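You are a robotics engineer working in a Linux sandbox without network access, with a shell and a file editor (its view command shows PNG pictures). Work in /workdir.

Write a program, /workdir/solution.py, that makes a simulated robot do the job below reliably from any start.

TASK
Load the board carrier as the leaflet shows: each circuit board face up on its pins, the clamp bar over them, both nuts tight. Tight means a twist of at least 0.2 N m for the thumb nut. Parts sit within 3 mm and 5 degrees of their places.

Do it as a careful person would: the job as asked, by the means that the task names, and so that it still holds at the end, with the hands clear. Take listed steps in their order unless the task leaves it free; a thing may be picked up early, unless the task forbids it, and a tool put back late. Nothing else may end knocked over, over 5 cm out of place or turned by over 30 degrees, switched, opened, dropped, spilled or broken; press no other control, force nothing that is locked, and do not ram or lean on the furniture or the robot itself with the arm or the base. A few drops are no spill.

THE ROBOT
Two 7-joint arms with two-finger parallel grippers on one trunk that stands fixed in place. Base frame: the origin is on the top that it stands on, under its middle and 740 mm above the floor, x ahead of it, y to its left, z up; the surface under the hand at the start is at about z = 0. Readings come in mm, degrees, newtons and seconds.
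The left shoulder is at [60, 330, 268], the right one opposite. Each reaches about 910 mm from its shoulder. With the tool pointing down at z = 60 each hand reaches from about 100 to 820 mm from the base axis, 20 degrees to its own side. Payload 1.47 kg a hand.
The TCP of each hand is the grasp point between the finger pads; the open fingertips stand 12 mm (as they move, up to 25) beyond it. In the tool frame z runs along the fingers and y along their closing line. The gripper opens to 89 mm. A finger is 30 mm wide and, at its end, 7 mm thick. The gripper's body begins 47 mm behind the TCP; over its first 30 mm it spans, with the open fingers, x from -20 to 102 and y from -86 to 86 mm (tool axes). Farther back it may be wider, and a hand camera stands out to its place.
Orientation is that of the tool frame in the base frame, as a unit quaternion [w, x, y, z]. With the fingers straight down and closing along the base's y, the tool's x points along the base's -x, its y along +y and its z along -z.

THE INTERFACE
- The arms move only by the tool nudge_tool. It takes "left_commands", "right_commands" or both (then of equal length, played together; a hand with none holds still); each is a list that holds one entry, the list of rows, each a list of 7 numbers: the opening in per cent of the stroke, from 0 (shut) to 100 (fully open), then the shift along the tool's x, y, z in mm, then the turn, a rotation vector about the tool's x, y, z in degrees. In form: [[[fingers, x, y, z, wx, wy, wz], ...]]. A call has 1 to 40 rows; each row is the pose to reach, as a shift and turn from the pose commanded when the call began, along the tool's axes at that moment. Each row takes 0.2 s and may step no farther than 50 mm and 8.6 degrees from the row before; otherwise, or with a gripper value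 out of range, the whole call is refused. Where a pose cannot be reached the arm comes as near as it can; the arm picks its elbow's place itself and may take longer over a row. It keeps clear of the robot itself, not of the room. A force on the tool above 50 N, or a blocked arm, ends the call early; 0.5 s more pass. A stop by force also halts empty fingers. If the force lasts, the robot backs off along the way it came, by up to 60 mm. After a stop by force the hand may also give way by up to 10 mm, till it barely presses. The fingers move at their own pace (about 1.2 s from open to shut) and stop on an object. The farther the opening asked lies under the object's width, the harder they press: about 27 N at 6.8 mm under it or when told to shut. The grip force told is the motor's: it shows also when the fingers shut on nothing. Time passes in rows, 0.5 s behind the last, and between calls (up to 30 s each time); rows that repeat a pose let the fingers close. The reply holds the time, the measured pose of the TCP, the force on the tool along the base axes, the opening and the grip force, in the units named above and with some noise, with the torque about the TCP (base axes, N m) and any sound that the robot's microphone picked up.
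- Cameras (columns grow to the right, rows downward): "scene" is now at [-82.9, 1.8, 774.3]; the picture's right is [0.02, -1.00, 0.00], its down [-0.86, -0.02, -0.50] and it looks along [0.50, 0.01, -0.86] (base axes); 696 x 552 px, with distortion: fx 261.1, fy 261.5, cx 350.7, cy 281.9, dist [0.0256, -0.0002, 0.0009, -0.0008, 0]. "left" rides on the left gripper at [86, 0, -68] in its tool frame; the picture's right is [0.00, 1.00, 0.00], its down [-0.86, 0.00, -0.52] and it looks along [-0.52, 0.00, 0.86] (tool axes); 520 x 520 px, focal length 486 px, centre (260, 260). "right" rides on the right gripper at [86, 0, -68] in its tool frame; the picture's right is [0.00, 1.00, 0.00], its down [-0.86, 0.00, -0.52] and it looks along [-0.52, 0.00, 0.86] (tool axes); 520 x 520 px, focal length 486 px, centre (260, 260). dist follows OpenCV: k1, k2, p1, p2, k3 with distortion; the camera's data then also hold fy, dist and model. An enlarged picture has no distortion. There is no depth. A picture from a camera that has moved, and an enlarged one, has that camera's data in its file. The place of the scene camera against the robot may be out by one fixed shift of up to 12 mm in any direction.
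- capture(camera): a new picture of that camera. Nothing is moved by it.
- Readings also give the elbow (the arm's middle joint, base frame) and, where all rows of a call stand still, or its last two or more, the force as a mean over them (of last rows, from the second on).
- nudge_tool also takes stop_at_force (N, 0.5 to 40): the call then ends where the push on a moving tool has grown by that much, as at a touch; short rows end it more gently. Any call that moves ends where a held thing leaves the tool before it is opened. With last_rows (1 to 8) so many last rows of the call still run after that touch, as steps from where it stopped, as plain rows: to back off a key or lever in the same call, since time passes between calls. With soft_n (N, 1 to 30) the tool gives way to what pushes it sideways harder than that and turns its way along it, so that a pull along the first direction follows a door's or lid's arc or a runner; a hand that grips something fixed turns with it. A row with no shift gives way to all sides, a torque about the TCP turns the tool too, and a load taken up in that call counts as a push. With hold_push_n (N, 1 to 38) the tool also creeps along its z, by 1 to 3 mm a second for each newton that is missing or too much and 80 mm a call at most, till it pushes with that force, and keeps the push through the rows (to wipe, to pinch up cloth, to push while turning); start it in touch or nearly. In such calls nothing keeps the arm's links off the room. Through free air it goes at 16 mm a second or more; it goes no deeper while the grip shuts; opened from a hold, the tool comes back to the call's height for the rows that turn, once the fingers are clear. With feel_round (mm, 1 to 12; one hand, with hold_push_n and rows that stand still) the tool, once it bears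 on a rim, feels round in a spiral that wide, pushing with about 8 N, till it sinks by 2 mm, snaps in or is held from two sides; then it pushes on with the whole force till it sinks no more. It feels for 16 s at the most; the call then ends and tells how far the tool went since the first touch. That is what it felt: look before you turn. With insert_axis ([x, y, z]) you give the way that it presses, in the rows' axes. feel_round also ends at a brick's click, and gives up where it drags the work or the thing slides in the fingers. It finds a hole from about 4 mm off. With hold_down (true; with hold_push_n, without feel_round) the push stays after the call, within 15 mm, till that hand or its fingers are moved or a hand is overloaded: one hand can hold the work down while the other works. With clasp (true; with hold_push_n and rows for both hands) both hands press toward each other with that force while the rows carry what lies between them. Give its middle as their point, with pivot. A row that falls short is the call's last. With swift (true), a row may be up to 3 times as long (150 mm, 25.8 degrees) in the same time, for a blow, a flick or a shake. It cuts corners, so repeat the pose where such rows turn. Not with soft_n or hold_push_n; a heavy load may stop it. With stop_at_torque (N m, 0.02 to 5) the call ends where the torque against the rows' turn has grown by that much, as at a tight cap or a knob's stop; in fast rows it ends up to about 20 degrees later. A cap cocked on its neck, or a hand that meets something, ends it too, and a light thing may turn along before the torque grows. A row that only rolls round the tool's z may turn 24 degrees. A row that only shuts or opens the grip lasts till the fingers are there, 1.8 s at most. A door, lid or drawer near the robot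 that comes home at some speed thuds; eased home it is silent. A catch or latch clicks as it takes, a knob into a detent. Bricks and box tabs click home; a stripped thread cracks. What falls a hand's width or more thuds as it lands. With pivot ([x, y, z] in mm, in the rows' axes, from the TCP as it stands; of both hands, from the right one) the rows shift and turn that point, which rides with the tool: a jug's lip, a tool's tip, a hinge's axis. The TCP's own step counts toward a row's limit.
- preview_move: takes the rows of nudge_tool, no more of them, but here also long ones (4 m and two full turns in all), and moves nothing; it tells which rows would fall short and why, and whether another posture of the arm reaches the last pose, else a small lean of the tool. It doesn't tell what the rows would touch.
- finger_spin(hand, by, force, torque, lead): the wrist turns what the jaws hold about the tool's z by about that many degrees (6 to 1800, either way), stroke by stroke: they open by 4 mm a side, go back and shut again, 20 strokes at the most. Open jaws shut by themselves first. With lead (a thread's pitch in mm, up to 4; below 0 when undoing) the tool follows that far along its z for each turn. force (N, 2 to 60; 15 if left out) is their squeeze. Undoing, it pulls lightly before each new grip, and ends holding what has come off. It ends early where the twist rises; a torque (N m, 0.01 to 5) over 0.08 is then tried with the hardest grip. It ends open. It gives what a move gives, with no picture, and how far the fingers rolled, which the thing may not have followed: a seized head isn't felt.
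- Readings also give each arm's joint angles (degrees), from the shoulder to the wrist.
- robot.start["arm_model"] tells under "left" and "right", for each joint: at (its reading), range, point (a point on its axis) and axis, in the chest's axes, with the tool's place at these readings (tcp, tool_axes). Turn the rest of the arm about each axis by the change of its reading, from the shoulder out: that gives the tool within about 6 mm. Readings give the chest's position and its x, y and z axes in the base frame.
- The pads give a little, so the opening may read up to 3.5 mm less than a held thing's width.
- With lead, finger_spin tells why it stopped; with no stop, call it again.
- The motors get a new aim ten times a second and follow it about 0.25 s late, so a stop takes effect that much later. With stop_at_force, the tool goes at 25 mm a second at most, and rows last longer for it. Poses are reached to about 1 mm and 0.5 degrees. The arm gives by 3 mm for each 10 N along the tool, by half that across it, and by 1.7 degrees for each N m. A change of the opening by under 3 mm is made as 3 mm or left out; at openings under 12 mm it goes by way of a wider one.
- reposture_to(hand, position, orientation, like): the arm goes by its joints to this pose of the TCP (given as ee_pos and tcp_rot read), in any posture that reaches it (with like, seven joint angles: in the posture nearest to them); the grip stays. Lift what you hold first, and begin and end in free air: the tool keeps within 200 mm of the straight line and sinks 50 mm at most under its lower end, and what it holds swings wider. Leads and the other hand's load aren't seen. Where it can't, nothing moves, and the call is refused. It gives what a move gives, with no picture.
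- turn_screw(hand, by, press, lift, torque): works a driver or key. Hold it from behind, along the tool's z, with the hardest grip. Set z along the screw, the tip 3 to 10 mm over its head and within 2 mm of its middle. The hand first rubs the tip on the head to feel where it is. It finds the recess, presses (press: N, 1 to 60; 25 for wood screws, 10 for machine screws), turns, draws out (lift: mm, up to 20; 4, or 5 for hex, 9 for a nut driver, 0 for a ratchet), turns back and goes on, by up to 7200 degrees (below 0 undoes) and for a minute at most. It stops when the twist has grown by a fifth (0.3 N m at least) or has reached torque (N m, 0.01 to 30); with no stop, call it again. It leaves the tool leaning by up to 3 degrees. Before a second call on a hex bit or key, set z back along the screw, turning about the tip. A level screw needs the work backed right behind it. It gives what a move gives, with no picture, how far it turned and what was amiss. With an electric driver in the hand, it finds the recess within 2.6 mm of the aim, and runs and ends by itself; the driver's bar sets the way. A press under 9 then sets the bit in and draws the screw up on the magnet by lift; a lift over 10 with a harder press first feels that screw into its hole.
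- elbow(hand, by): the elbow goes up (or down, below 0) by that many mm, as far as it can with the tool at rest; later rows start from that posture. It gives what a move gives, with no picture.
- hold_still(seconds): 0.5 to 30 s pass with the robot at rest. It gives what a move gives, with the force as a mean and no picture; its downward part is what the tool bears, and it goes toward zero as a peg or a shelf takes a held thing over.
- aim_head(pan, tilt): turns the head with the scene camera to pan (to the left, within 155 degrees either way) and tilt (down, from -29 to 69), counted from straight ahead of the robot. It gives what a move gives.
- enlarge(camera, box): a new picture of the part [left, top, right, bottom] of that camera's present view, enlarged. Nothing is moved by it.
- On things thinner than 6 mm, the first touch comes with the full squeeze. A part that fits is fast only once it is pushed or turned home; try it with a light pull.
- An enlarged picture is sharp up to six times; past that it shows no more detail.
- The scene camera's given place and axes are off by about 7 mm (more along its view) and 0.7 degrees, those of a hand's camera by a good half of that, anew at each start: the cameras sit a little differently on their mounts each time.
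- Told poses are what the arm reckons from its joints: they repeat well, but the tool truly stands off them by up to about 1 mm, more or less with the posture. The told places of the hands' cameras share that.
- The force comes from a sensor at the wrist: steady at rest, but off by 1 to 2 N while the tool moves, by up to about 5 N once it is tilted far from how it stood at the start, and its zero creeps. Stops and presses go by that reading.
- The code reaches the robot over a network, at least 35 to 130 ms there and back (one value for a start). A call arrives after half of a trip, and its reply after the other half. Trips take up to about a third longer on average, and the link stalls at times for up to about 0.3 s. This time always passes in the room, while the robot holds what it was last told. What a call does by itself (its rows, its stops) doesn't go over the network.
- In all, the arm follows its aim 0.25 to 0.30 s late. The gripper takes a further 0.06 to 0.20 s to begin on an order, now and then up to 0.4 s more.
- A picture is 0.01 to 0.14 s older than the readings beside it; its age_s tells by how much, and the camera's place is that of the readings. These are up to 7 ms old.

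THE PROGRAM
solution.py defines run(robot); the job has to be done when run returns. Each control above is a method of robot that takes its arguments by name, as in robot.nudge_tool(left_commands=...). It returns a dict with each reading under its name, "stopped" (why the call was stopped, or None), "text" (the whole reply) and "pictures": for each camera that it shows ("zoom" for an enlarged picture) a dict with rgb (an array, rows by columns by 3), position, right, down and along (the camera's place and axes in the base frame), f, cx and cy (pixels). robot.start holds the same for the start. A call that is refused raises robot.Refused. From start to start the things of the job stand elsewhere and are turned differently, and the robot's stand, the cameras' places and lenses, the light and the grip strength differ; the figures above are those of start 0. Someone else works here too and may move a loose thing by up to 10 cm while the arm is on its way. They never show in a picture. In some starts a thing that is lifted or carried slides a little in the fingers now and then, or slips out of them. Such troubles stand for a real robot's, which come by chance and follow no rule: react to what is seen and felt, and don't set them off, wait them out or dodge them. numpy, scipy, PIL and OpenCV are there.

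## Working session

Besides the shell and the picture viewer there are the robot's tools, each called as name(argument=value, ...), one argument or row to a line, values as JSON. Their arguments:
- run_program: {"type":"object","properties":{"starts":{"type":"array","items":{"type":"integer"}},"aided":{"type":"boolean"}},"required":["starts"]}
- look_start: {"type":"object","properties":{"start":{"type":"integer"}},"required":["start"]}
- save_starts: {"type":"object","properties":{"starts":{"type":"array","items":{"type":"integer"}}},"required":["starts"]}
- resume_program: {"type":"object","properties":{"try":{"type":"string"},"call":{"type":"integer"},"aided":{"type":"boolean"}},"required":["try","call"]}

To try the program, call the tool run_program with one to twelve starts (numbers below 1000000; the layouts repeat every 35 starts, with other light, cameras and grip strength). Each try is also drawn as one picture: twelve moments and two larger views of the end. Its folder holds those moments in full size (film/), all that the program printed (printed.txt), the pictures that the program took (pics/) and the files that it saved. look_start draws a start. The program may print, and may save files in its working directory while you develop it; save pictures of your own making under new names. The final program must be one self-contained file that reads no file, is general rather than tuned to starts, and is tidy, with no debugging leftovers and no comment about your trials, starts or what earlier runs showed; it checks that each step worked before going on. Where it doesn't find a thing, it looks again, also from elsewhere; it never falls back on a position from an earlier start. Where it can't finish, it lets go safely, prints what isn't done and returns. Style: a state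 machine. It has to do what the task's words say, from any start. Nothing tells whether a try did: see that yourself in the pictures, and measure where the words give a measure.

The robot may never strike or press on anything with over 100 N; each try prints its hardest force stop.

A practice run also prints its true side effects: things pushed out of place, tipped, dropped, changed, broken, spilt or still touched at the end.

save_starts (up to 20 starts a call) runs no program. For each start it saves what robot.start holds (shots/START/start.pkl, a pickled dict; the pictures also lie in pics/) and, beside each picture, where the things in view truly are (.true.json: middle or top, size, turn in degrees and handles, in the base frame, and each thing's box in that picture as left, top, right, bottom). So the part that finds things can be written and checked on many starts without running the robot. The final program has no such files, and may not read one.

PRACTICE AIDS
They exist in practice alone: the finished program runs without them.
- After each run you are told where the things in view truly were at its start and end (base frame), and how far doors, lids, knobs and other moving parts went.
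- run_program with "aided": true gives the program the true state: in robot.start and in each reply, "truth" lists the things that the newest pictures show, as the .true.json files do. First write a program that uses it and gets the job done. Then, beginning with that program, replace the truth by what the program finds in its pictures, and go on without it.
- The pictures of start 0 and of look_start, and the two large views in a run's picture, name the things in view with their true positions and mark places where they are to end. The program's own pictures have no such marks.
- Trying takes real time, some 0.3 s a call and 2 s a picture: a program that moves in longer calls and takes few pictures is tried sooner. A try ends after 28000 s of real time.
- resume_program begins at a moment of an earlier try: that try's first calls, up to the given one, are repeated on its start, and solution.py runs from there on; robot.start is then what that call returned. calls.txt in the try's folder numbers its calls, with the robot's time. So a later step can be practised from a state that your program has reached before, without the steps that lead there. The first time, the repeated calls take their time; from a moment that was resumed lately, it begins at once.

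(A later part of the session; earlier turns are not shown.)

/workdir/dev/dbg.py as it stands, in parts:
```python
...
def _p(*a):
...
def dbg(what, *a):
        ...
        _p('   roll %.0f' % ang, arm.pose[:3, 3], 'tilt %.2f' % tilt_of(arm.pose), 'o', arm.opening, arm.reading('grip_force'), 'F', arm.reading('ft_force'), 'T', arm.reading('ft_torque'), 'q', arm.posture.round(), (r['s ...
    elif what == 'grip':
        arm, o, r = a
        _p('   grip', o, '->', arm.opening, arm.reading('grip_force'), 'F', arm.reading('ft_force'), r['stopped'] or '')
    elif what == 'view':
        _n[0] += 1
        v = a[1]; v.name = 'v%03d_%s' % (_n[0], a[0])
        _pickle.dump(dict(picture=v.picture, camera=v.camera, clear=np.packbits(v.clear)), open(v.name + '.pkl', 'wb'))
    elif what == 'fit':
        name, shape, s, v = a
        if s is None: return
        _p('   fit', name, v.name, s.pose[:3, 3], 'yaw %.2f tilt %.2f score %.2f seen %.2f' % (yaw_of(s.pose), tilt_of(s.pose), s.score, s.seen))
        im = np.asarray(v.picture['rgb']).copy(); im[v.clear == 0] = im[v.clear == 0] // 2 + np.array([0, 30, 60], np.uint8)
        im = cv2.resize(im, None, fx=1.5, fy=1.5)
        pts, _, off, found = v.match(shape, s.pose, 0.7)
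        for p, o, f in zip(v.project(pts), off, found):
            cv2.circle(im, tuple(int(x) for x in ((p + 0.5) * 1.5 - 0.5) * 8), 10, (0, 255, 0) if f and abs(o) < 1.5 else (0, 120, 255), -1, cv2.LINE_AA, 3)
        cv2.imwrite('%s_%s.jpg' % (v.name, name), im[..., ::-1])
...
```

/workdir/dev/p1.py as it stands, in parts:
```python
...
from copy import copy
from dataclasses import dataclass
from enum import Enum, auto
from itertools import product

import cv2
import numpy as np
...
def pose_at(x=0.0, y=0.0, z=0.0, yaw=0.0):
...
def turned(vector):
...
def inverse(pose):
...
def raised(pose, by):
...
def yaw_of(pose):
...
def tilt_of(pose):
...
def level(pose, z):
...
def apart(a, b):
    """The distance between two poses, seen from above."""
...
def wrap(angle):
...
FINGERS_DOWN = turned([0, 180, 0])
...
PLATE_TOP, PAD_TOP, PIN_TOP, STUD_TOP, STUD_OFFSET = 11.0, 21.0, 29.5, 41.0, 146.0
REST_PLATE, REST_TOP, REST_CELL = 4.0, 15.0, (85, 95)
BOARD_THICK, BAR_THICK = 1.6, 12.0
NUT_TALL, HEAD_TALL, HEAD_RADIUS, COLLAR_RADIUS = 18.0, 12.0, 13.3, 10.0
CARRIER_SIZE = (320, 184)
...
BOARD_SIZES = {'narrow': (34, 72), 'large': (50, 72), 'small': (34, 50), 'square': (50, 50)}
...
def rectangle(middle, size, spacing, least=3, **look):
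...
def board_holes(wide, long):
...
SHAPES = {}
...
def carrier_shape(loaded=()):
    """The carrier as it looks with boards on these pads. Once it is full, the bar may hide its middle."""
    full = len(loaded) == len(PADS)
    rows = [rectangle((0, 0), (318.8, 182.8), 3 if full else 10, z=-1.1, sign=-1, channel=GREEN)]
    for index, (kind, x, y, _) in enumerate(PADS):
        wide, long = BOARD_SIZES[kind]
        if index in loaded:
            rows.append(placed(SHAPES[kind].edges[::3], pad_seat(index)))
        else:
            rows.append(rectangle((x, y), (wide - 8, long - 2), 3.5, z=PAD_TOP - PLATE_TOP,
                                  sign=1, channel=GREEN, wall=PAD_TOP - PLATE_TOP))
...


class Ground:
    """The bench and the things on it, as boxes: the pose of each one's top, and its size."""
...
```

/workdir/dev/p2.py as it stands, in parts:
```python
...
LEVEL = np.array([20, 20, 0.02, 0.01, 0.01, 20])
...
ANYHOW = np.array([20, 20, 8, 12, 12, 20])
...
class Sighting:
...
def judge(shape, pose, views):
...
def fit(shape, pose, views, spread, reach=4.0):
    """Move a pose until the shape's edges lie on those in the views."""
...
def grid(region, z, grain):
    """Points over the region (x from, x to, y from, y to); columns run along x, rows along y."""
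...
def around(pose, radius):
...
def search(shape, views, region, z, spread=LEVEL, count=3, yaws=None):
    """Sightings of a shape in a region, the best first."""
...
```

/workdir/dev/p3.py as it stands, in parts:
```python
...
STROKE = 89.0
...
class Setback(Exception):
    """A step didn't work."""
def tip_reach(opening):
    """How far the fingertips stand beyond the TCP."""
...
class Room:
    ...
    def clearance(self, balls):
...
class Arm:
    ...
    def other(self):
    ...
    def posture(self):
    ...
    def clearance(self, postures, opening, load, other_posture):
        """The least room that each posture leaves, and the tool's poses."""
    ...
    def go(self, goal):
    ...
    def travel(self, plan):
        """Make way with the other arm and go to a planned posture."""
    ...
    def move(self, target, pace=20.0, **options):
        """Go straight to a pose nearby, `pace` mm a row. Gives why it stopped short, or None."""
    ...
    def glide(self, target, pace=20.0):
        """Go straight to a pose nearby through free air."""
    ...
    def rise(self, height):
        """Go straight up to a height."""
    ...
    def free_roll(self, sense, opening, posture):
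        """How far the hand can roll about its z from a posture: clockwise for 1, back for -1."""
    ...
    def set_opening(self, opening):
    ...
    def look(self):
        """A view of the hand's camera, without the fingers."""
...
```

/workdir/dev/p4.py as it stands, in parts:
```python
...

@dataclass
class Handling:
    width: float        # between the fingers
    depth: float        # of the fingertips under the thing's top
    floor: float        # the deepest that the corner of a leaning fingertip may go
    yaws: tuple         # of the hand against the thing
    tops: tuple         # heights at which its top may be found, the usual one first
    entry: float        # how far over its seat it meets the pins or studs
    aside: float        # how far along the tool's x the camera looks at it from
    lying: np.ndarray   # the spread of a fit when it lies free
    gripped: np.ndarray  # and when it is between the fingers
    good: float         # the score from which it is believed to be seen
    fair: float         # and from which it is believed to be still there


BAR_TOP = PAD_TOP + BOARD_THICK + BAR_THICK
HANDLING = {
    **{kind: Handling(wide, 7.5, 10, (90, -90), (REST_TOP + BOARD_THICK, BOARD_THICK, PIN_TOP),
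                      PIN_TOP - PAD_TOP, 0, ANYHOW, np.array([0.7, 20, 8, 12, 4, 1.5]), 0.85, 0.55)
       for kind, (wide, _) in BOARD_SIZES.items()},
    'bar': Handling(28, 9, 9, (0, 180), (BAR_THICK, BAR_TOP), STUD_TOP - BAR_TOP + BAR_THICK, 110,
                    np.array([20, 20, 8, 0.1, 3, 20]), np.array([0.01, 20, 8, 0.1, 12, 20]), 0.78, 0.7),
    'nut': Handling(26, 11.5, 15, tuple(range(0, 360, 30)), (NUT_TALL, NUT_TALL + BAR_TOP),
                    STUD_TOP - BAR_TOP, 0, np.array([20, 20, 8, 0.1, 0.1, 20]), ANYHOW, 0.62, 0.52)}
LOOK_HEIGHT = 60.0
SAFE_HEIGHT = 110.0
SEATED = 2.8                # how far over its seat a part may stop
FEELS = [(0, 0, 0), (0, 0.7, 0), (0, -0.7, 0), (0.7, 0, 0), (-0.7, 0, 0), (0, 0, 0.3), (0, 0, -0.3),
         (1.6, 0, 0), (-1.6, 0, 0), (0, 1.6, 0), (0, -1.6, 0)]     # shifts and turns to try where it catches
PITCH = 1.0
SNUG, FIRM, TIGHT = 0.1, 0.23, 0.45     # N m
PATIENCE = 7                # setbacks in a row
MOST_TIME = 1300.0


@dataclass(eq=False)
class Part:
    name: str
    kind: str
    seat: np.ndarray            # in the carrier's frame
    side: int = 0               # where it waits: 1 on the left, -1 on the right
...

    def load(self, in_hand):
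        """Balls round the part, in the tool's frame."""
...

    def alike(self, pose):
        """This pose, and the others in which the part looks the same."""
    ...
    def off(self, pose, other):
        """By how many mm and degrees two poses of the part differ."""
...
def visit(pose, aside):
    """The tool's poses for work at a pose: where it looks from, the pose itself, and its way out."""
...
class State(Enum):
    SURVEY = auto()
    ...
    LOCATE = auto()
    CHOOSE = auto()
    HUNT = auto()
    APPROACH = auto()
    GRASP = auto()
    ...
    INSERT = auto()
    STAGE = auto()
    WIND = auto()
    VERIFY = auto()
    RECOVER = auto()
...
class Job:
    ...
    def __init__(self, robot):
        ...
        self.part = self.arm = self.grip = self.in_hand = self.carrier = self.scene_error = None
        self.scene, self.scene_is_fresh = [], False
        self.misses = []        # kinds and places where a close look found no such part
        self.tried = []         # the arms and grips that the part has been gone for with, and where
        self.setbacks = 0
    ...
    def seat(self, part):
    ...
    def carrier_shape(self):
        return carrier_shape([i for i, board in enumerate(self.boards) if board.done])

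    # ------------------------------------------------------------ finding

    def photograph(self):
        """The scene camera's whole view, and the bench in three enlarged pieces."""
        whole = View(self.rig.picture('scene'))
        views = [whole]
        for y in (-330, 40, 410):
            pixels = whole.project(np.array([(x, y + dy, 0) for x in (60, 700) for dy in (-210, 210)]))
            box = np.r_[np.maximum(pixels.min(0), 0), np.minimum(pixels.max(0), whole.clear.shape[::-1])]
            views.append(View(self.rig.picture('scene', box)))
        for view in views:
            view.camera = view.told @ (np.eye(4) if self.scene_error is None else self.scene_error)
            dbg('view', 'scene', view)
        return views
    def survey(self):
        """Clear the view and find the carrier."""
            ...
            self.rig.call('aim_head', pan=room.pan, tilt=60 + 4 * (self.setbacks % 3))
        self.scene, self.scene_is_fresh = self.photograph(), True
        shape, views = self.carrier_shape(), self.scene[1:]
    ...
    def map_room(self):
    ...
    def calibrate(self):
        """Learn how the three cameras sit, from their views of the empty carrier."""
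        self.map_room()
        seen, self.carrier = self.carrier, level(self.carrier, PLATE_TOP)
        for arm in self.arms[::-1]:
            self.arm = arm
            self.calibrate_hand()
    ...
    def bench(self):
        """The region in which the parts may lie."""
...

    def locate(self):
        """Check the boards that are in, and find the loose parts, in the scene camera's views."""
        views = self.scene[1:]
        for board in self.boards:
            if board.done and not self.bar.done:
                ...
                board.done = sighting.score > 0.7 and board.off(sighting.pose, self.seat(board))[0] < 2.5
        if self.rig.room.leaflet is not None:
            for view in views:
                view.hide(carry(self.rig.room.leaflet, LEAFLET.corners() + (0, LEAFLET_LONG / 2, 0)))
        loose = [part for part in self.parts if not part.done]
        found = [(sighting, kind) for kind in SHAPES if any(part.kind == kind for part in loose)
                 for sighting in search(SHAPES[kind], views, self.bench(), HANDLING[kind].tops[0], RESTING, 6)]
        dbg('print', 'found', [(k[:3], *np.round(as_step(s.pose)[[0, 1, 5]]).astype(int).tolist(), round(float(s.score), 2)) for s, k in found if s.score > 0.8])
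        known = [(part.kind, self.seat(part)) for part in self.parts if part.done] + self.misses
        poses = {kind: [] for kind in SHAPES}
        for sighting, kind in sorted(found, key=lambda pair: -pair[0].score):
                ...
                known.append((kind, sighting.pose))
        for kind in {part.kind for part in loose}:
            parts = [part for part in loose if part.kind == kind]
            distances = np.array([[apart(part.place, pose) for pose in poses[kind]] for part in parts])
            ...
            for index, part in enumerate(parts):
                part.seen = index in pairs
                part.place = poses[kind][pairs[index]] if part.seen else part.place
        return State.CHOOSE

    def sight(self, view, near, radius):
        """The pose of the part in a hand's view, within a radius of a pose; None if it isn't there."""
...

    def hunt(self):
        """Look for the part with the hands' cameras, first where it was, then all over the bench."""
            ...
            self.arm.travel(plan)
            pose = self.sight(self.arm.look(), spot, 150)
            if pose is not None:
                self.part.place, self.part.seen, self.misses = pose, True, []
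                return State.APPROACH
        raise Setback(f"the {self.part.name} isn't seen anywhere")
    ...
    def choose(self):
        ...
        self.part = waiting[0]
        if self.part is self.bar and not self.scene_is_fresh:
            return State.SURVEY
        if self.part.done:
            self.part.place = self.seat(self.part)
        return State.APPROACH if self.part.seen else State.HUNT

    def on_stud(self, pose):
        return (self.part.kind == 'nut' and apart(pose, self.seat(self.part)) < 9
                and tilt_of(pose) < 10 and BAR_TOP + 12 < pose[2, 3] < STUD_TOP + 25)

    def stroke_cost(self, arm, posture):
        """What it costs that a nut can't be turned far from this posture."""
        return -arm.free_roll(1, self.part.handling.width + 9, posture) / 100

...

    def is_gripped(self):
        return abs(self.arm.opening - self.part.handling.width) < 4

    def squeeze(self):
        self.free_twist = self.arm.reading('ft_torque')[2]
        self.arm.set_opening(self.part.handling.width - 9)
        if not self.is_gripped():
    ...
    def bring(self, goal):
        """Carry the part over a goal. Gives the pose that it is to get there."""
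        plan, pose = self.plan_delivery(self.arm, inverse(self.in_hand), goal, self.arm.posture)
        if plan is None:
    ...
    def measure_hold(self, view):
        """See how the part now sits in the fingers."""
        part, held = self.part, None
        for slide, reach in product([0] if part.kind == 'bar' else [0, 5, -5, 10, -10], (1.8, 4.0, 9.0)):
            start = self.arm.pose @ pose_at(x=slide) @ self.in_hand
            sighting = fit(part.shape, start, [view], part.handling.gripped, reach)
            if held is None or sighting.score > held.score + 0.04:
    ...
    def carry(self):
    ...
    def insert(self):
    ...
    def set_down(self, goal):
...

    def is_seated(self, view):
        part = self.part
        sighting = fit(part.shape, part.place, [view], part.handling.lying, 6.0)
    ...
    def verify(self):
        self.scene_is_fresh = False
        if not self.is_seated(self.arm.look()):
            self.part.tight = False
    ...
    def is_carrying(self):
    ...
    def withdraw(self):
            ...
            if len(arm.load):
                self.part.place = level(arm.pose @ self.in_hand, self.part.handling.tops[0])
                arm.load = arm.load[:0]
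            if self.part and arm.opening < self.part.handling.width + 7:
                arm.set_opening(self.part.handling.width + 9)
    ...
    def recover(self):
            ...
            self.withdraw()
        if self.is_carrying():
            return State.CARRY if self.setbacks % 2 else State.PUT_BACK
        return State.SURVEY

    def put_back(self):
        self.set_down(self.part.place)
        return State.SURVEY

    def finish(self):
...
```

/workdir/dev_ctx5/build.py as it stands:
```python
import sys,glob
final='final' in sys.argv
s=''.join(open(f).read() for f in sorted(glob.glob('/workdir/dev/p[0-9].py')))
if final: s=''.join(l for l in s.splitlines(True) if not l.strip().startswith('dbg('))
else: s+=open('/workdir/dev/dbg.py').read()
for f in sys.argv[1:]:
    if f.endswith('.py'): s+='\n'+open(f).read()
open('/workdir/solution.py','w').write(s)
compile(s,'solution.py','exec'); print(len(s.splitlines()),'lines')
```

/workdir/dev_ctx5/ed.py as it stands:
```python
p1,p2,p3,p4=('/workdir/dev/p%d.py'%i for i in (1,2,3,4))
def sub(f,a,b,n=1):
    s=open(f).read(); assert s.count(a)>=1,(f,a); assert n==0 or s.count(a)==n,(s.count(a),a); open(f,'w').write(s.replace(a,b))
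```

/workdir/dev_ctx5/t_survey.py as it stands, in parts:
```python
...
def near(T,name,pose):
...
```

```bash
cd /workdir && python - <<'E'
import sys; sys.path.insert(0,'dev')
from ed import *
s=open(p4).read()
a=s.index('@dataclass\nclass Handling:'); b=s.index('LOOK_HEIGHT = 60.0')
s=s[:a]+'''@dataclass
class Handling:
    """How a part that lies in a certain way is found and taken."""
    tops: tuple             # heights at which its top may be found, the usual one first
    lying: tuple            # the spread of a fit when it lies free
    good: float             # the score from which it is believed to be seen
    fair: float             # and from which it is believed to be still there
    yaws: dict              # of the hand against the part, and what each costs
    depth: float            # of the fingertips under its top
    floor: float            # the deepest that the corner of a leaning fingertip may go
    least: float            # the least bite that holds it
    leans: tuple = (0, 15, -15, 28, -28)    # of the hand; above 0 its camera rises
    shifts: tuple = (0,)    # of the fingertips from its middle, along the tool's x
    aside: float = 0.0      # how far along the tool's x the camera looks at it from
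    entry: float = 0.0      # how far over its seat it meets the pins or studs
    gripped: tuple = ANYHOW     # the spread of a fit when it is held in the usual grip
    flip: float = 0.0       # by how much it has to be tipped over, if it lies the wrong way
    handicap: float = 0.0   # by how much it must outscore the other ways of lying


BAR_TOP = PAD_TOP + BOARD_THICK + BAR_THICK
BOARD = Handling((REST_TOP + BOARD_THICK, BOARD_THICK, PIN_TOP), ANYHOW, 0.7, 0.55,
                 {90: 0, -90: 0, 0: 3, 180: 3}, 7.5, 10, 1, shifts=(0, 8, -8, 16, -16),
                 entry=PIN_TOP - PAD_TOP, gripped=(0.7, 20, 8, 12, 4, 1.5))
NUT = Handling((NUT_TALL, NUT_TALL + BAR_TOP), (20, 20, 8, 0.1, 0.1, 20), 0.62, 0.52,
               dict.fromkeys(range(0, 360, 30), 0), 11.5, 15, 3, entry=STUD_TOP - BAR_TOP)
FALLEN_NUT = replace(NUT, good=0.72, fair=0.55, leans=(0, -15, -28, 15), flip=85)
HANDLING = {
    **dict.fromkeys(BOARD_SIZES, BOARD),
    **{f'{kind} overturned': replace(BOARD, good=0.88, fair=0.7, leans=(-28, -22), flip=110, handicap=0.35)
       for kind in BOARD_SIZES},
    'bar': Handling((BAR_THICK, BAR_TOP), (20, 20, 8, 0.1, 3, 20), 0.78, 0.7, {0: 0, 180: 0}, 9, 9, 2, aside=110,
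                    entry=STUD_TOP - BAR_TOP + BAR_THICK, gripped=(0.01, 20, 8, 0.1, 12, 20)),
    'nut': NUT,
    'nut overturned': replace(FALLEN_NUT, tops=(HEAD_TALL, BAR_TOP), depth=10.5, floor=12, shifts=(3,)),
    'nut on its side': replace(FALLEN_NUT, tops=(2 * HEAD_RADIUS, 45), lying=(20, 20, 8, 0.1, 6, 40),
                               yaws={0: 0}, depth=24, floor=26, least=13.5, shifts=(6,))}
'''+s[b:]
s=s.replace('''SAFE_HEIGHT = 110.0
''','''SAFE_HEIGHT = 110.0
PLAY = 9.0                  # by how much the fingers open wider than the part, and are told to shut narrower
MOST_LEAN = 80.0
# Points in a finger, from its opening of PLAY to its grip: across it, outward, and from its tip.
FINGER = np.array([(x, y, z) for x in range(-15, 16, 3) for y in (1, 6, 11.5, 18.5) for z in range(0, -31, -5)
                   if y < 12 or z <= -10])
''')
s=s.replace('PATIENCE = 7                # setbacks in a row','PATIENCE = 12               # setbacks in a row\nMOST_TRIES = 30             # of going for one part')
a=s.index('@dataclass(eq=False)\nclass Part:'); b=s.index('    def load(self, in_hand):')
s=s[:a]+'''@dataclass
class Grip:
    way: tuple          # the hand's yaw, lean and shift
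    pose: np.ndarray    # of the tool, in the part's frame
    width: float
    grounded: bool      # the fingertips meet something before their full depth
    cost: float


@dataclass(eq=False)
class Part:
    name: str
    kind: str
    seat: np.ndarray            # in the carrier's frame
    side: int = 0               # where it waits: 1 on the left, -1 on the right
    home: np.ndarray = None     # where it was first seen
    place: np.ndarray = None    # where it was last known to be
    form: str = None            # its kind, and how it lies there unless that is the right way up
    seen: bool = False
    done: bool = False
    tight: bool = False

    @property
    def shape(self):
        return SHAPES[self.form or self.kind]

    @property
    def handling(self):
        return HANDLING[self.form or self.kind]

    def note(self, place, form):
        self.place, self.form, self.seen = place, form, True
        self.home = place if self.home is None else self.home

    def grip(self, way, ground):
        """The grip with the hand at this yaw, lean and shift, as deep as the ground lets the fingers go."""
        (yaw, lean, shift), handling = way, self.handling
        width, length = self.shape.size[:2][::1 if yaw % 180 == 90 else -1]
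        facing = pose_at(yaw=yaw) @ FINGERS_DOWN
        depth = min(handling.depth, handling.floor - 15 * abs(np.sin(np.radians(lean))))
        tips = pose_at(shift, 0, depth) @ turned([0, lean, 0])
        fingers = np.vstack([(FINGER + (0, width / 2, 0)) * (1, side, 1) for side in (-1, 1)])
        lift = max(ground.depth(carry(self.place @ facing @ tips, fingers)) / self.place[2, 2], 0)
        tips = raised(tips, -lift)

        # A fingertip's corner catches a low edge; its rounded end rides up over it.
        along, _, under = carry(tips, np.linspace((-15, 0, 0), (15, 0, 0), 31)).T
        beside = np.abs(along) < (length / 2 - 2 if self.shape.period else 4)
        bite = under[beside].max(initial=0) - (0 if lean and beside[under.argmax()] else 2)
        cost = np.inf
        if bite >= handling.least:
            cost = (handling.yaws[yaw] + abs(lean) / 4 + abs(shift) / 40 + 12 / (1 + bite - handling.least) ** 2
                    + (along[beside & (under > 0)].mean() / 10) ** 2)
        return Grip(way, facing @ tips @ pose_at(z=-tip_reach(width)), width, lift > 0, cost)

'''+s[b:]
s=s.replace('''    CHOOSE = auto()
''','''    CHOOSE = auto()
    REVIEW = auto()
''').replace('''    STAGE = auto()
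''','''    STAGE = auto()
    TURN_OVER = auto()
''')
s=s.replace("        self.scene, self.scene_is_fresh = [], False\n","        self.scene, self.reviewed = [], False\n")
s=s.replace("# the arms and grips that the part has been gone for with, and where","# the ways in which the part has been gone for, and where")
s=s.replace("self.scene, self.scene_is_fresh = self.photograph(), True","self.scene = self.photograph()")
s=s.replace('''        return carrier_shape([i for i, board in enumerate(self.boards) if board.done])
''','''        return carrier_shape([i for i, board in enumerate(self.boards) if board.done])

    def ground(self):
        """What the fingers may meet besides the part: the carrier, the rests and the other parts."""
        boxes = [(self.carrier, CARRIER_SIZE)] + [(level(self.seat(nut), STUD_TOP), (6, 6)) for nut in self.nuts]
        for board in self.boards:
            size, pad = np.array(BOARD_SIZES[board.kind]), level(self.seat(board), PAD_TOP)
            boxes += [(pad, size - PAD_INSET)]
            boxes += [(pad @ pose_at(*hole, PIN_TOP - PAD_TOP), (6, 6)) for hole in board_holes(*size)]
            if board.home is not None:
                boxes += [(level(board.home, REST_PLATE), REST_CELL),
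                          (level(board.home, REST_TOP), size - REST_INSET)]
        return Ground(boxes + [(part.place, part.shape.size[:2]) for part in self.parts
                               if part is not self.part and part.home is not None])
''')
s=s.replace('''        self.map_room()
        for part in self.parts:
''','''        self.map_room()
        self.rig.room.carrier = self.carrier
        for part in self.parts:
''')
a=s.index('    def locate(self):'); b=s.index("        if self.rig.room.leaflet is not None:\n            for view in views:")
s=s[:a]+'''    def locate(self):
        """Find the loose parts in the scene camera's views."""
        views = self.scene[1:]
'''+s[b:]
s=s.replace('''        found = [(sighting, kind) for kind in SHAPES if any(part.kind == kind for part in loose)
''','''        kinds = sorted({part.kind for part in loose})
        found = [(sighting, kind) for kind in kinds
''').replace("poses = {kind: [] for kind in SHAPES}","poses = {kind: [] for kind in kinds}").replace("        for kind in {part.kind for part in loose}:\n","        for kind in kinds:\n")
s=s.replace('''                part.seen = index in pairs
                part.place = poses[kind][pairs[index]] if part.seen else part.place
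        return State.CHOOSE
''','''                part.seen = False
                if index in pairs:
                    part.note(poses[kind][pairs[index]], kind)
        return State.CHOOSE

    def review(self):
        """Before the bar covers them, check that all the boards are still in their seats."""
        self.survey()
        for board in self.boards:
            sighting = fit(board.shape, self.seat(board), self.scene[1:], LEVEL, 4.0)
            dbg('print', 'review', board.name, sighting.score, sighting.seen, board.off(sighting.pose, self.seat(board)))
            board.done = sighting.score > 0.7 and board.off(sighting.pose, self.seat(board))[0] < 2.5
        self.reviewed = all(board.done for board in self.boards)
        return State.LOCATE
''')
a=s.index('    def sight(self'); b=s.index('    def hunt(self):')
s=s[:a]+'''    def is_other_part(self, sighting, view):
        """Whether a sighting shows the part's twin, or a board of the same width but another length."""
        part = self.part
        if any(apart(sighting.pose, other.place) < 12 for other in self.parts
               if other.kind == part.kind and other is not part and (other.done or other.seen)):
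            return True
        wide, long, _ = SHAPES[part.kind].size
        return any(judge(SHAPES[kind], sighting.pose @ pose_at(y=(size[1] - long) / 2), [view]).score > sighting.score
                   for kind, size in BOARD_SIZES.items() if size[0] == wide and size[1] != long)

    def sight(self, view, near, radius):
        """Look for the part in a hand's view, within a radius of a pose, and note how it lies. Gives if it's there."""
        part = self.part
        found = [(fit(part.shape, part.place, [view], part.handling.lying, reach), part.form or part.kind)
                 for reach in (2.5, 9.0)]
        if max(sighting.score for sighting, _ in found) - part.handling.handicap < 0.95:
            found += [(sighting, form) for form, handling in HANDLING.items() if form.startswith(part.kind)
                      for top in handling.tops for sighting in
                      search(SHAPES[form], [view], around(near, radius), top, handling.lying, 2 + radius // 25)]
        found.sort(key=lambda pair: HANDLING[pair[1]].handicap - pair[0].score)
        dbg('sightings', found, view)
        for sighting, form in found:
            pose, handling = sighting.pose, HANDLING[form]
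            expected = part.seen and form == part.form and max(part.off(pose, near)) < 5
            if (sighting.score > (handling.fair if expected else handling.good)
                    and sighting.seen > (0.85 if handling.flip else 0.45) and tilt_of(pose) < 45
                    and -3 < pose[2, 3] < 70 and not self.is_other_part(sighting, view)):
                if tilt_of(pose) < 3:
                    top = next((top for top in handling.tops if abs(top - pose[2, 3]) < 2), pose[2, 3])
                    pose = level(fit(SHAPES[form], level(pose, top), [view], LEVEL, 1.8).pose, top)
                dbg('fit', form.replace(' ', '_'), SHAPES[form], Sighting(pose, sighting.score, sighting.seen), view)
                part.note(pose, form)
                return True
        return False

'''+s[b:]
s=s.replace('''            pose = self.sight(self.arm.look(), spot, 150)
            if pose is not None:
                self.part.place, self.part.seen, self.misses = pose, True, []
''','''            if self.sight(self.arm.look(), spot, 150):
                self.misses = []
''')
s=s.replace('''        if self.part is self.bar and not self.scene_is_fresh:
            return State.SURVEY
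        if self.part.done:
            self.part.place = self.seat(self.part)
''','''        if self.part is self.bar and not self.reviewed:
            return State.REVIEW
        if self.part.done:
            self.part.note(self.seat(self.part), self.part.kind)
''')
s=s.replace("return (self.part.kind == 'nut' and apart(pose","return (self.part.form == 'nut' and apart(pose")
a=s.index('    def stroke_cost('); b=s.index('    def is_gripped(self):')
s=s[:a]+'''    def stroke_cost(self, arm, width, posture):
        """What it costs that a nut can't be turned far from this posture."""
        return -arm.free_roll(1, width + PLAY, posture) / 100

    def plan_delivery(self, arm, in_hand, width, goal, near):
        """The best plan for bringing the part, held thus, over a goal, and the pose it would get there."""
        choices, load = [], self.part.load(in_hand)
        for pose in self.part.alike(goal):
            plan = arm.plan(visit(pose @ inverse(in_hand), -30), width + PLAY, load, near)
            if plan:
                plan.cost += abs(plan.posture[6] - near[6]) / 200
                plan.cost += self.stroke_cost(arm, width, plan.posture) if self.on_stud(goal) else 0
                choices.append((plan, pose))
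        return min(choices, key=lambda choice: choice[0].cost, default=(None, None))

    def staging_place(self):
        return raised(self.seat(self.bar), NUT_TALL)

    def grips(self):
        """For each yaw and lean of the hand the best grip on the part, and its cost; the cheapest first."""
        part, handling, ground, best = self.part, self.part.handling, self.ground(), []
        tried = [way for way, place in self.tried if apart(place, part.place) < 8]
        for yaw, lean in product(handling.yaws, [0] if self.on_stud(part.place) else handling.leans):
            grips = [part.grip((yaw, lean, shift), ground) for shift in handling.shifts]
            best.append(min([(grip.cost + 5 * tried.count(grip.way), grip) for grip in grips], key=itemgetter(0)))
        return sorted((pair for pair in best if pair[0] < np.inf), key=itemgetter(0))

    def onward_cost(self, arm, grip, posture):
        """What it costs to go on with the part from this grip and posture."""
        part = self.part
        if part.handling.flip:
            return 0.0
        if self.on_stud(part.place):
            return self.stroke_cost(arm, grip.width, posture)
        goal = self.staging_place() if part.kind == 'nut' and grip.way[1] else self.seat(part)
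        plan, _ = self.plan_delivery(arm, inverse(grip.pose), grip.width, goal, posture)
        return plan.cost if plan else np.inf

    def plan_pick(self):
        """Which arm takes the part, with what grip and by what plan. Dearer grips count only if need be."""
        part, choices, enough = self.part, [], np.inf
        for cost, grip in self.grips():
            if cost > enough:
                break
            grasp = part.place @ grip.pose
            for arm in self.arms:
                plan = arm.plan(visit(grasp, part.handling.aside), grip.width + PLAY)
                onward = self.onward_cost(arm, grip, plan.posture) if plan else np.inf
                if onward < np.inf:
                    effort = apart(grasp, arm.base) / 300 + 0.3 * (arm is not self.arm)
                    choices.append((cost + plan.cost + onward + effort, arm, grip, plan))
                    enough = min(enough, cost + max(plan.cost - 4, 1))
        if not choices:
            raise Setback(f'the {part.name} is out of reach')
        dbg('print', 'pick', [(round(float(c[0]), 1), c[1].side, c[2].way, round(float(c[2].cost), 1)) for c in sorted(choices, key=itemgetter(0))[:4]])
        return min(choices, key=itemgetter(0))[1:]

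    def approach(self):
        """Go over the part and take a close look."""
        part, expected, form = self.part, self.part.place, self.part.form
        if len(self.tried) > MOST_TRIES:
            return State.FINISH
        self.arm, self.grip, plan = self.plan_pick()
        self.tried.append((self.grip.way, expected))
        self.arm.set_opening(self.grip.width + PLAY)
        self.arm.travel(plan)
        view = self.arm.look()
        if not self.sight(view, expected, 25):
            part.seen = False
            self.misses.append((part.kind, expected))
            raise Setback(f"the {part.name} isn't where it was")
        if not part.shape.period:
            part.place = pose_at(*part.place[:3, 3], yaw_of(expected))
        part.place = min(part.alike(part.place), key=lambda pose: abs(wrap(yaw_of(pose) - yaw_of(expected))))
        if part.form != form or max(part.off(part.place, expected)) > 12:
            return State.APPROACH
        if part.kind != 'nut' and part.off(part.place, self.seat(part))[0] < 5 and self.is_seated(view):
            return State.VERIFY
        planned, self.grip = self.grip, part.grip(self.grip.way, self.ground())
        return State.GRASP if self.grip.cost < planned.cost + 2 else State.APPROACH

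    def grasp(self):
        arm, part, grip, handling = self.arm, self.part, self.grip, self.part.handling
        grasp = part.place @ grip.pose
        arm.glide(grasp @ pose_at(z=-24))
        if arm.move(grasp @ pose_at(z=2.5 * grip.grounded), 3, stop_at_force=4):
            arm.move(raised(arm.aim, -2))   # so that the tips stay down as they close
        view = arm.look()
        sighting = fit(part.shape, part.place, [view], handling.lying, 4.0)
        dbg('fit', 'between', part.shape, sighting, view)
        if sighting.score < handling.fair or part.off(sighting.pose, part.place)[0] > 4:
            raise Setback(f'the {part.name} has been moved')
        self.in_hand = inverse(arm.pose) @ part.place
        self.in_hand[1, 3] = 0
        corners = carry(inverse(self.in_hand), [(x, 0, tip_reach(grip.width)) for x in (-15, 15)])
        dbg('print', 'bite', -corners[:, 2].min())
        if -corners[:, 2].min() < handling.least - 2:
            raise Setback(f"the fingers can't get down beside the {part.name}")
        self.squeeze()
        if self.on_stud(part.place):
            return State.WIND
        arm.load = part.load(self.in_hand)
        if arm.move(raised(arm.aim, 14), 5, stop_at_force=None if grip.grounded else 7):
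            arm.load = arm.load[:0]
            raise Setback(f"the {part.name} doesn't come free")
        arm.glide(arm.aim @ pose_at(z=12 - LOOK_HEIGHT), 12)
        if handling.flip:
            return State.TURN_OVER
        return State.STAGE if part.kind == 'nut' and tilt_of(self.in_hand) > 3 else State.CARRY

'''+s[b:]
s=s.replace("self.part.handling.width + 9","self.grip.width + PLAY").replace("self.part.handling.width - 9","self.grip.width - PLAY").replace("abs(self.arm.opening - self.part.handling.width)","abs(self.arm.opening - self.grip.width)")
s=s.replace("if self.part and arm.opening < self.part.handling.width + 7:","if self.grip and arm.opening < self.grip.width + PLAY - 2:")
s=s.replace("self.plan_delivery(self.arm, inverse(self.in_hand), goal, self.arm.posture)","self.plan_delivery(self.arm, self.in_hand, self.grip.width, goal, self.arm.posture)")
s=s.replace('''        part, held = self.part, None
''','''        part, held = self.part, None
        unusual = self.grip.grounded or part.handling.yaws[self.grip.way[0]] > 0
''').replace("sighting = fit(part.shape, start, [view], part.handling.gripped, reach)","sighting = fit(part.shape, start, [view], ANYHOW if unusual else part.handling.gripped, reach)")
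s=s.replace('''    def is_seated(self, view):
''','''    def turn_over(self):
        """Tip a part that lies the wrong way over a clear spot, by leaning the hand far back, and let it go."""
        arm, part, ground, choices = self.arm, self.part, self.ground(), []
        leaning = FINGERS_DOWN @ turned([0, min(MOST_LEAN, part.handling.flip + self.grip.way[1]), 0])
        low = min(carry(leaning @ self.in_hand, part.shape.corners())[:, 2].min(), -20)
        _, _, right, left = self.bench()
        for x, y in product(range(250, 640, 45), np.arange(right + 120, left - 120, 45)):
            patch = np.c_[grid((x - 48, x + 49, y - 48, y + 49), 2.0, 8).reshape(-1, 3)]
            if ground.depth(patch) < 0 < self.rig.room.clearance(np.array([(x, y, 0, 80)])):
                heading = np.degrees(np.arctan2(y - arm.base[1, 3], x - arm.base[0, 3]))
                for height in (2 - low, 12 - low, 22 - low):
                    pose = pose_at(x, y, height, heading + 180) @ leaning
                    plan = arm.plan([raised(pose, LOOK_HEIGHT), pose], STROKE, arm.load)
                    if plan:
                        choices.append((plan.cost + height / 2 + apart(pose, arm.aim) / 150, plan, pose))
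                        break
        if not choices:
            raise Setback(f'there is no room to turn the {part.name} over')
        _, plan, pose = min(choices, key=itemgetter(0))
        dbg('print', 'turn over', len(choices), plan.cost, pose[:3, 3], low)
        arm.travel(plan)
        arm.glide(raised(pose, 12))
        arm.move(pose, 2, stop_at_force=4)
        part.place, part.seen = level(arm.pose @ self.in_hand, HANDLING[part.kind].tops[0]), False
        arm.set_opening(self.grip.width + 2 * PLAY)
        arm.load = arm.load[:0]
        arm.rise(SAFE_HEIGHT)
        return State.HUNT

    def is_seated(self, view):
''')
s=s.replace('''        self.scene_is_fresh = False
        if not''','''        if not''')
s=s.replace('''                self.part.place = level(arm.pose @ self.in_hand, self.part.handling.tops[0])
''','''                self.part.place = level(arm.pose @ self.in_hand, self.part.handling.tops[0])
                self.part.seen = False
''')
s=s.replace('''        if self.is_carrying():
            return State.CARRY if self.setbacks % 2 else State.PUT_BACK
        return State.SURVEY

    def put_back(self):
        self.set_down(self.part.place)
        return State.SURVEY
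''','''        if self.is_carrying() and self.setbacks % 2:
            return State.TURN_OVER if self.part.handling.flip else State.CARRY
        if self.is_carrying():
            return State.PUT_BACK
        return State.APPROACH if self.part and self.part.seen and self.setbacks % 3 else State.SURVEY

    def put_back(self):
        self.set_down(self.part.place if tilt_of(self.part.place) < 3 else self.part.home)
        self.reviewed = False
        return State.SURVEY
''')
open(p4,'w').write(s)
sub(p1,"from dataclasses import dataclass\n","from dataclasses import dataclass, replace\n")
sub(p1,"from itertools import product\n","from itertools import product\nfrom operator import itemgetter\n")
sub(p1,"REST_PLATE, REST_TOP, REST_CELL = 4.0, 15.0, (85, 95)\n","REST_PLATE, REST_TOP, REST_CELL = 4.0, 15.0, (85, 95)\nPAD_INSET, REST_INSET = (8, 2), (12, 16)    # by how much a pad and a block of a rest are smaller than their board\n")
sub(p1,"rectangle((x, y), (wide - 8, long - 2), 3.5,","rectangle((x, y), np.subtract(BOARD_SIZES[kind], PAD_INSET), 3.5,")
sub(p1,"        wide, long = BOARD_SIZES[kind]\n        if index in loaded","        if index in loaded")
for n in ('LEVEL','RESTING','SCENE','ANYHOW'):
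    import re
    t=open(p2).read(); t=re.sub(n+r' = np.array\(\[(.*?)\]\)',n+r' = (\1)',t); open(p2,'w').write(t)
sub('dev/dbg.py',"    elif what == 'fit':\n","    elif what == 'sightings':\n        _p('   cands', a[1].name, [(f.replace(' ', '_'), *np.round(s.pose[:3, 3]).astype(int).tolist(), round(tilt_of(s.pose)), round(float(s.score), 2), round(s.seen, 1)) for s, f in [x for x in a[0] if x[0].seen > 0.45][:4]])\n    elif what == 'fit':\n")
E
grep -n "handling.width\|scene_is_fresh" dev/p4.py; python dev/build.py
```

```text
1763 lines
```

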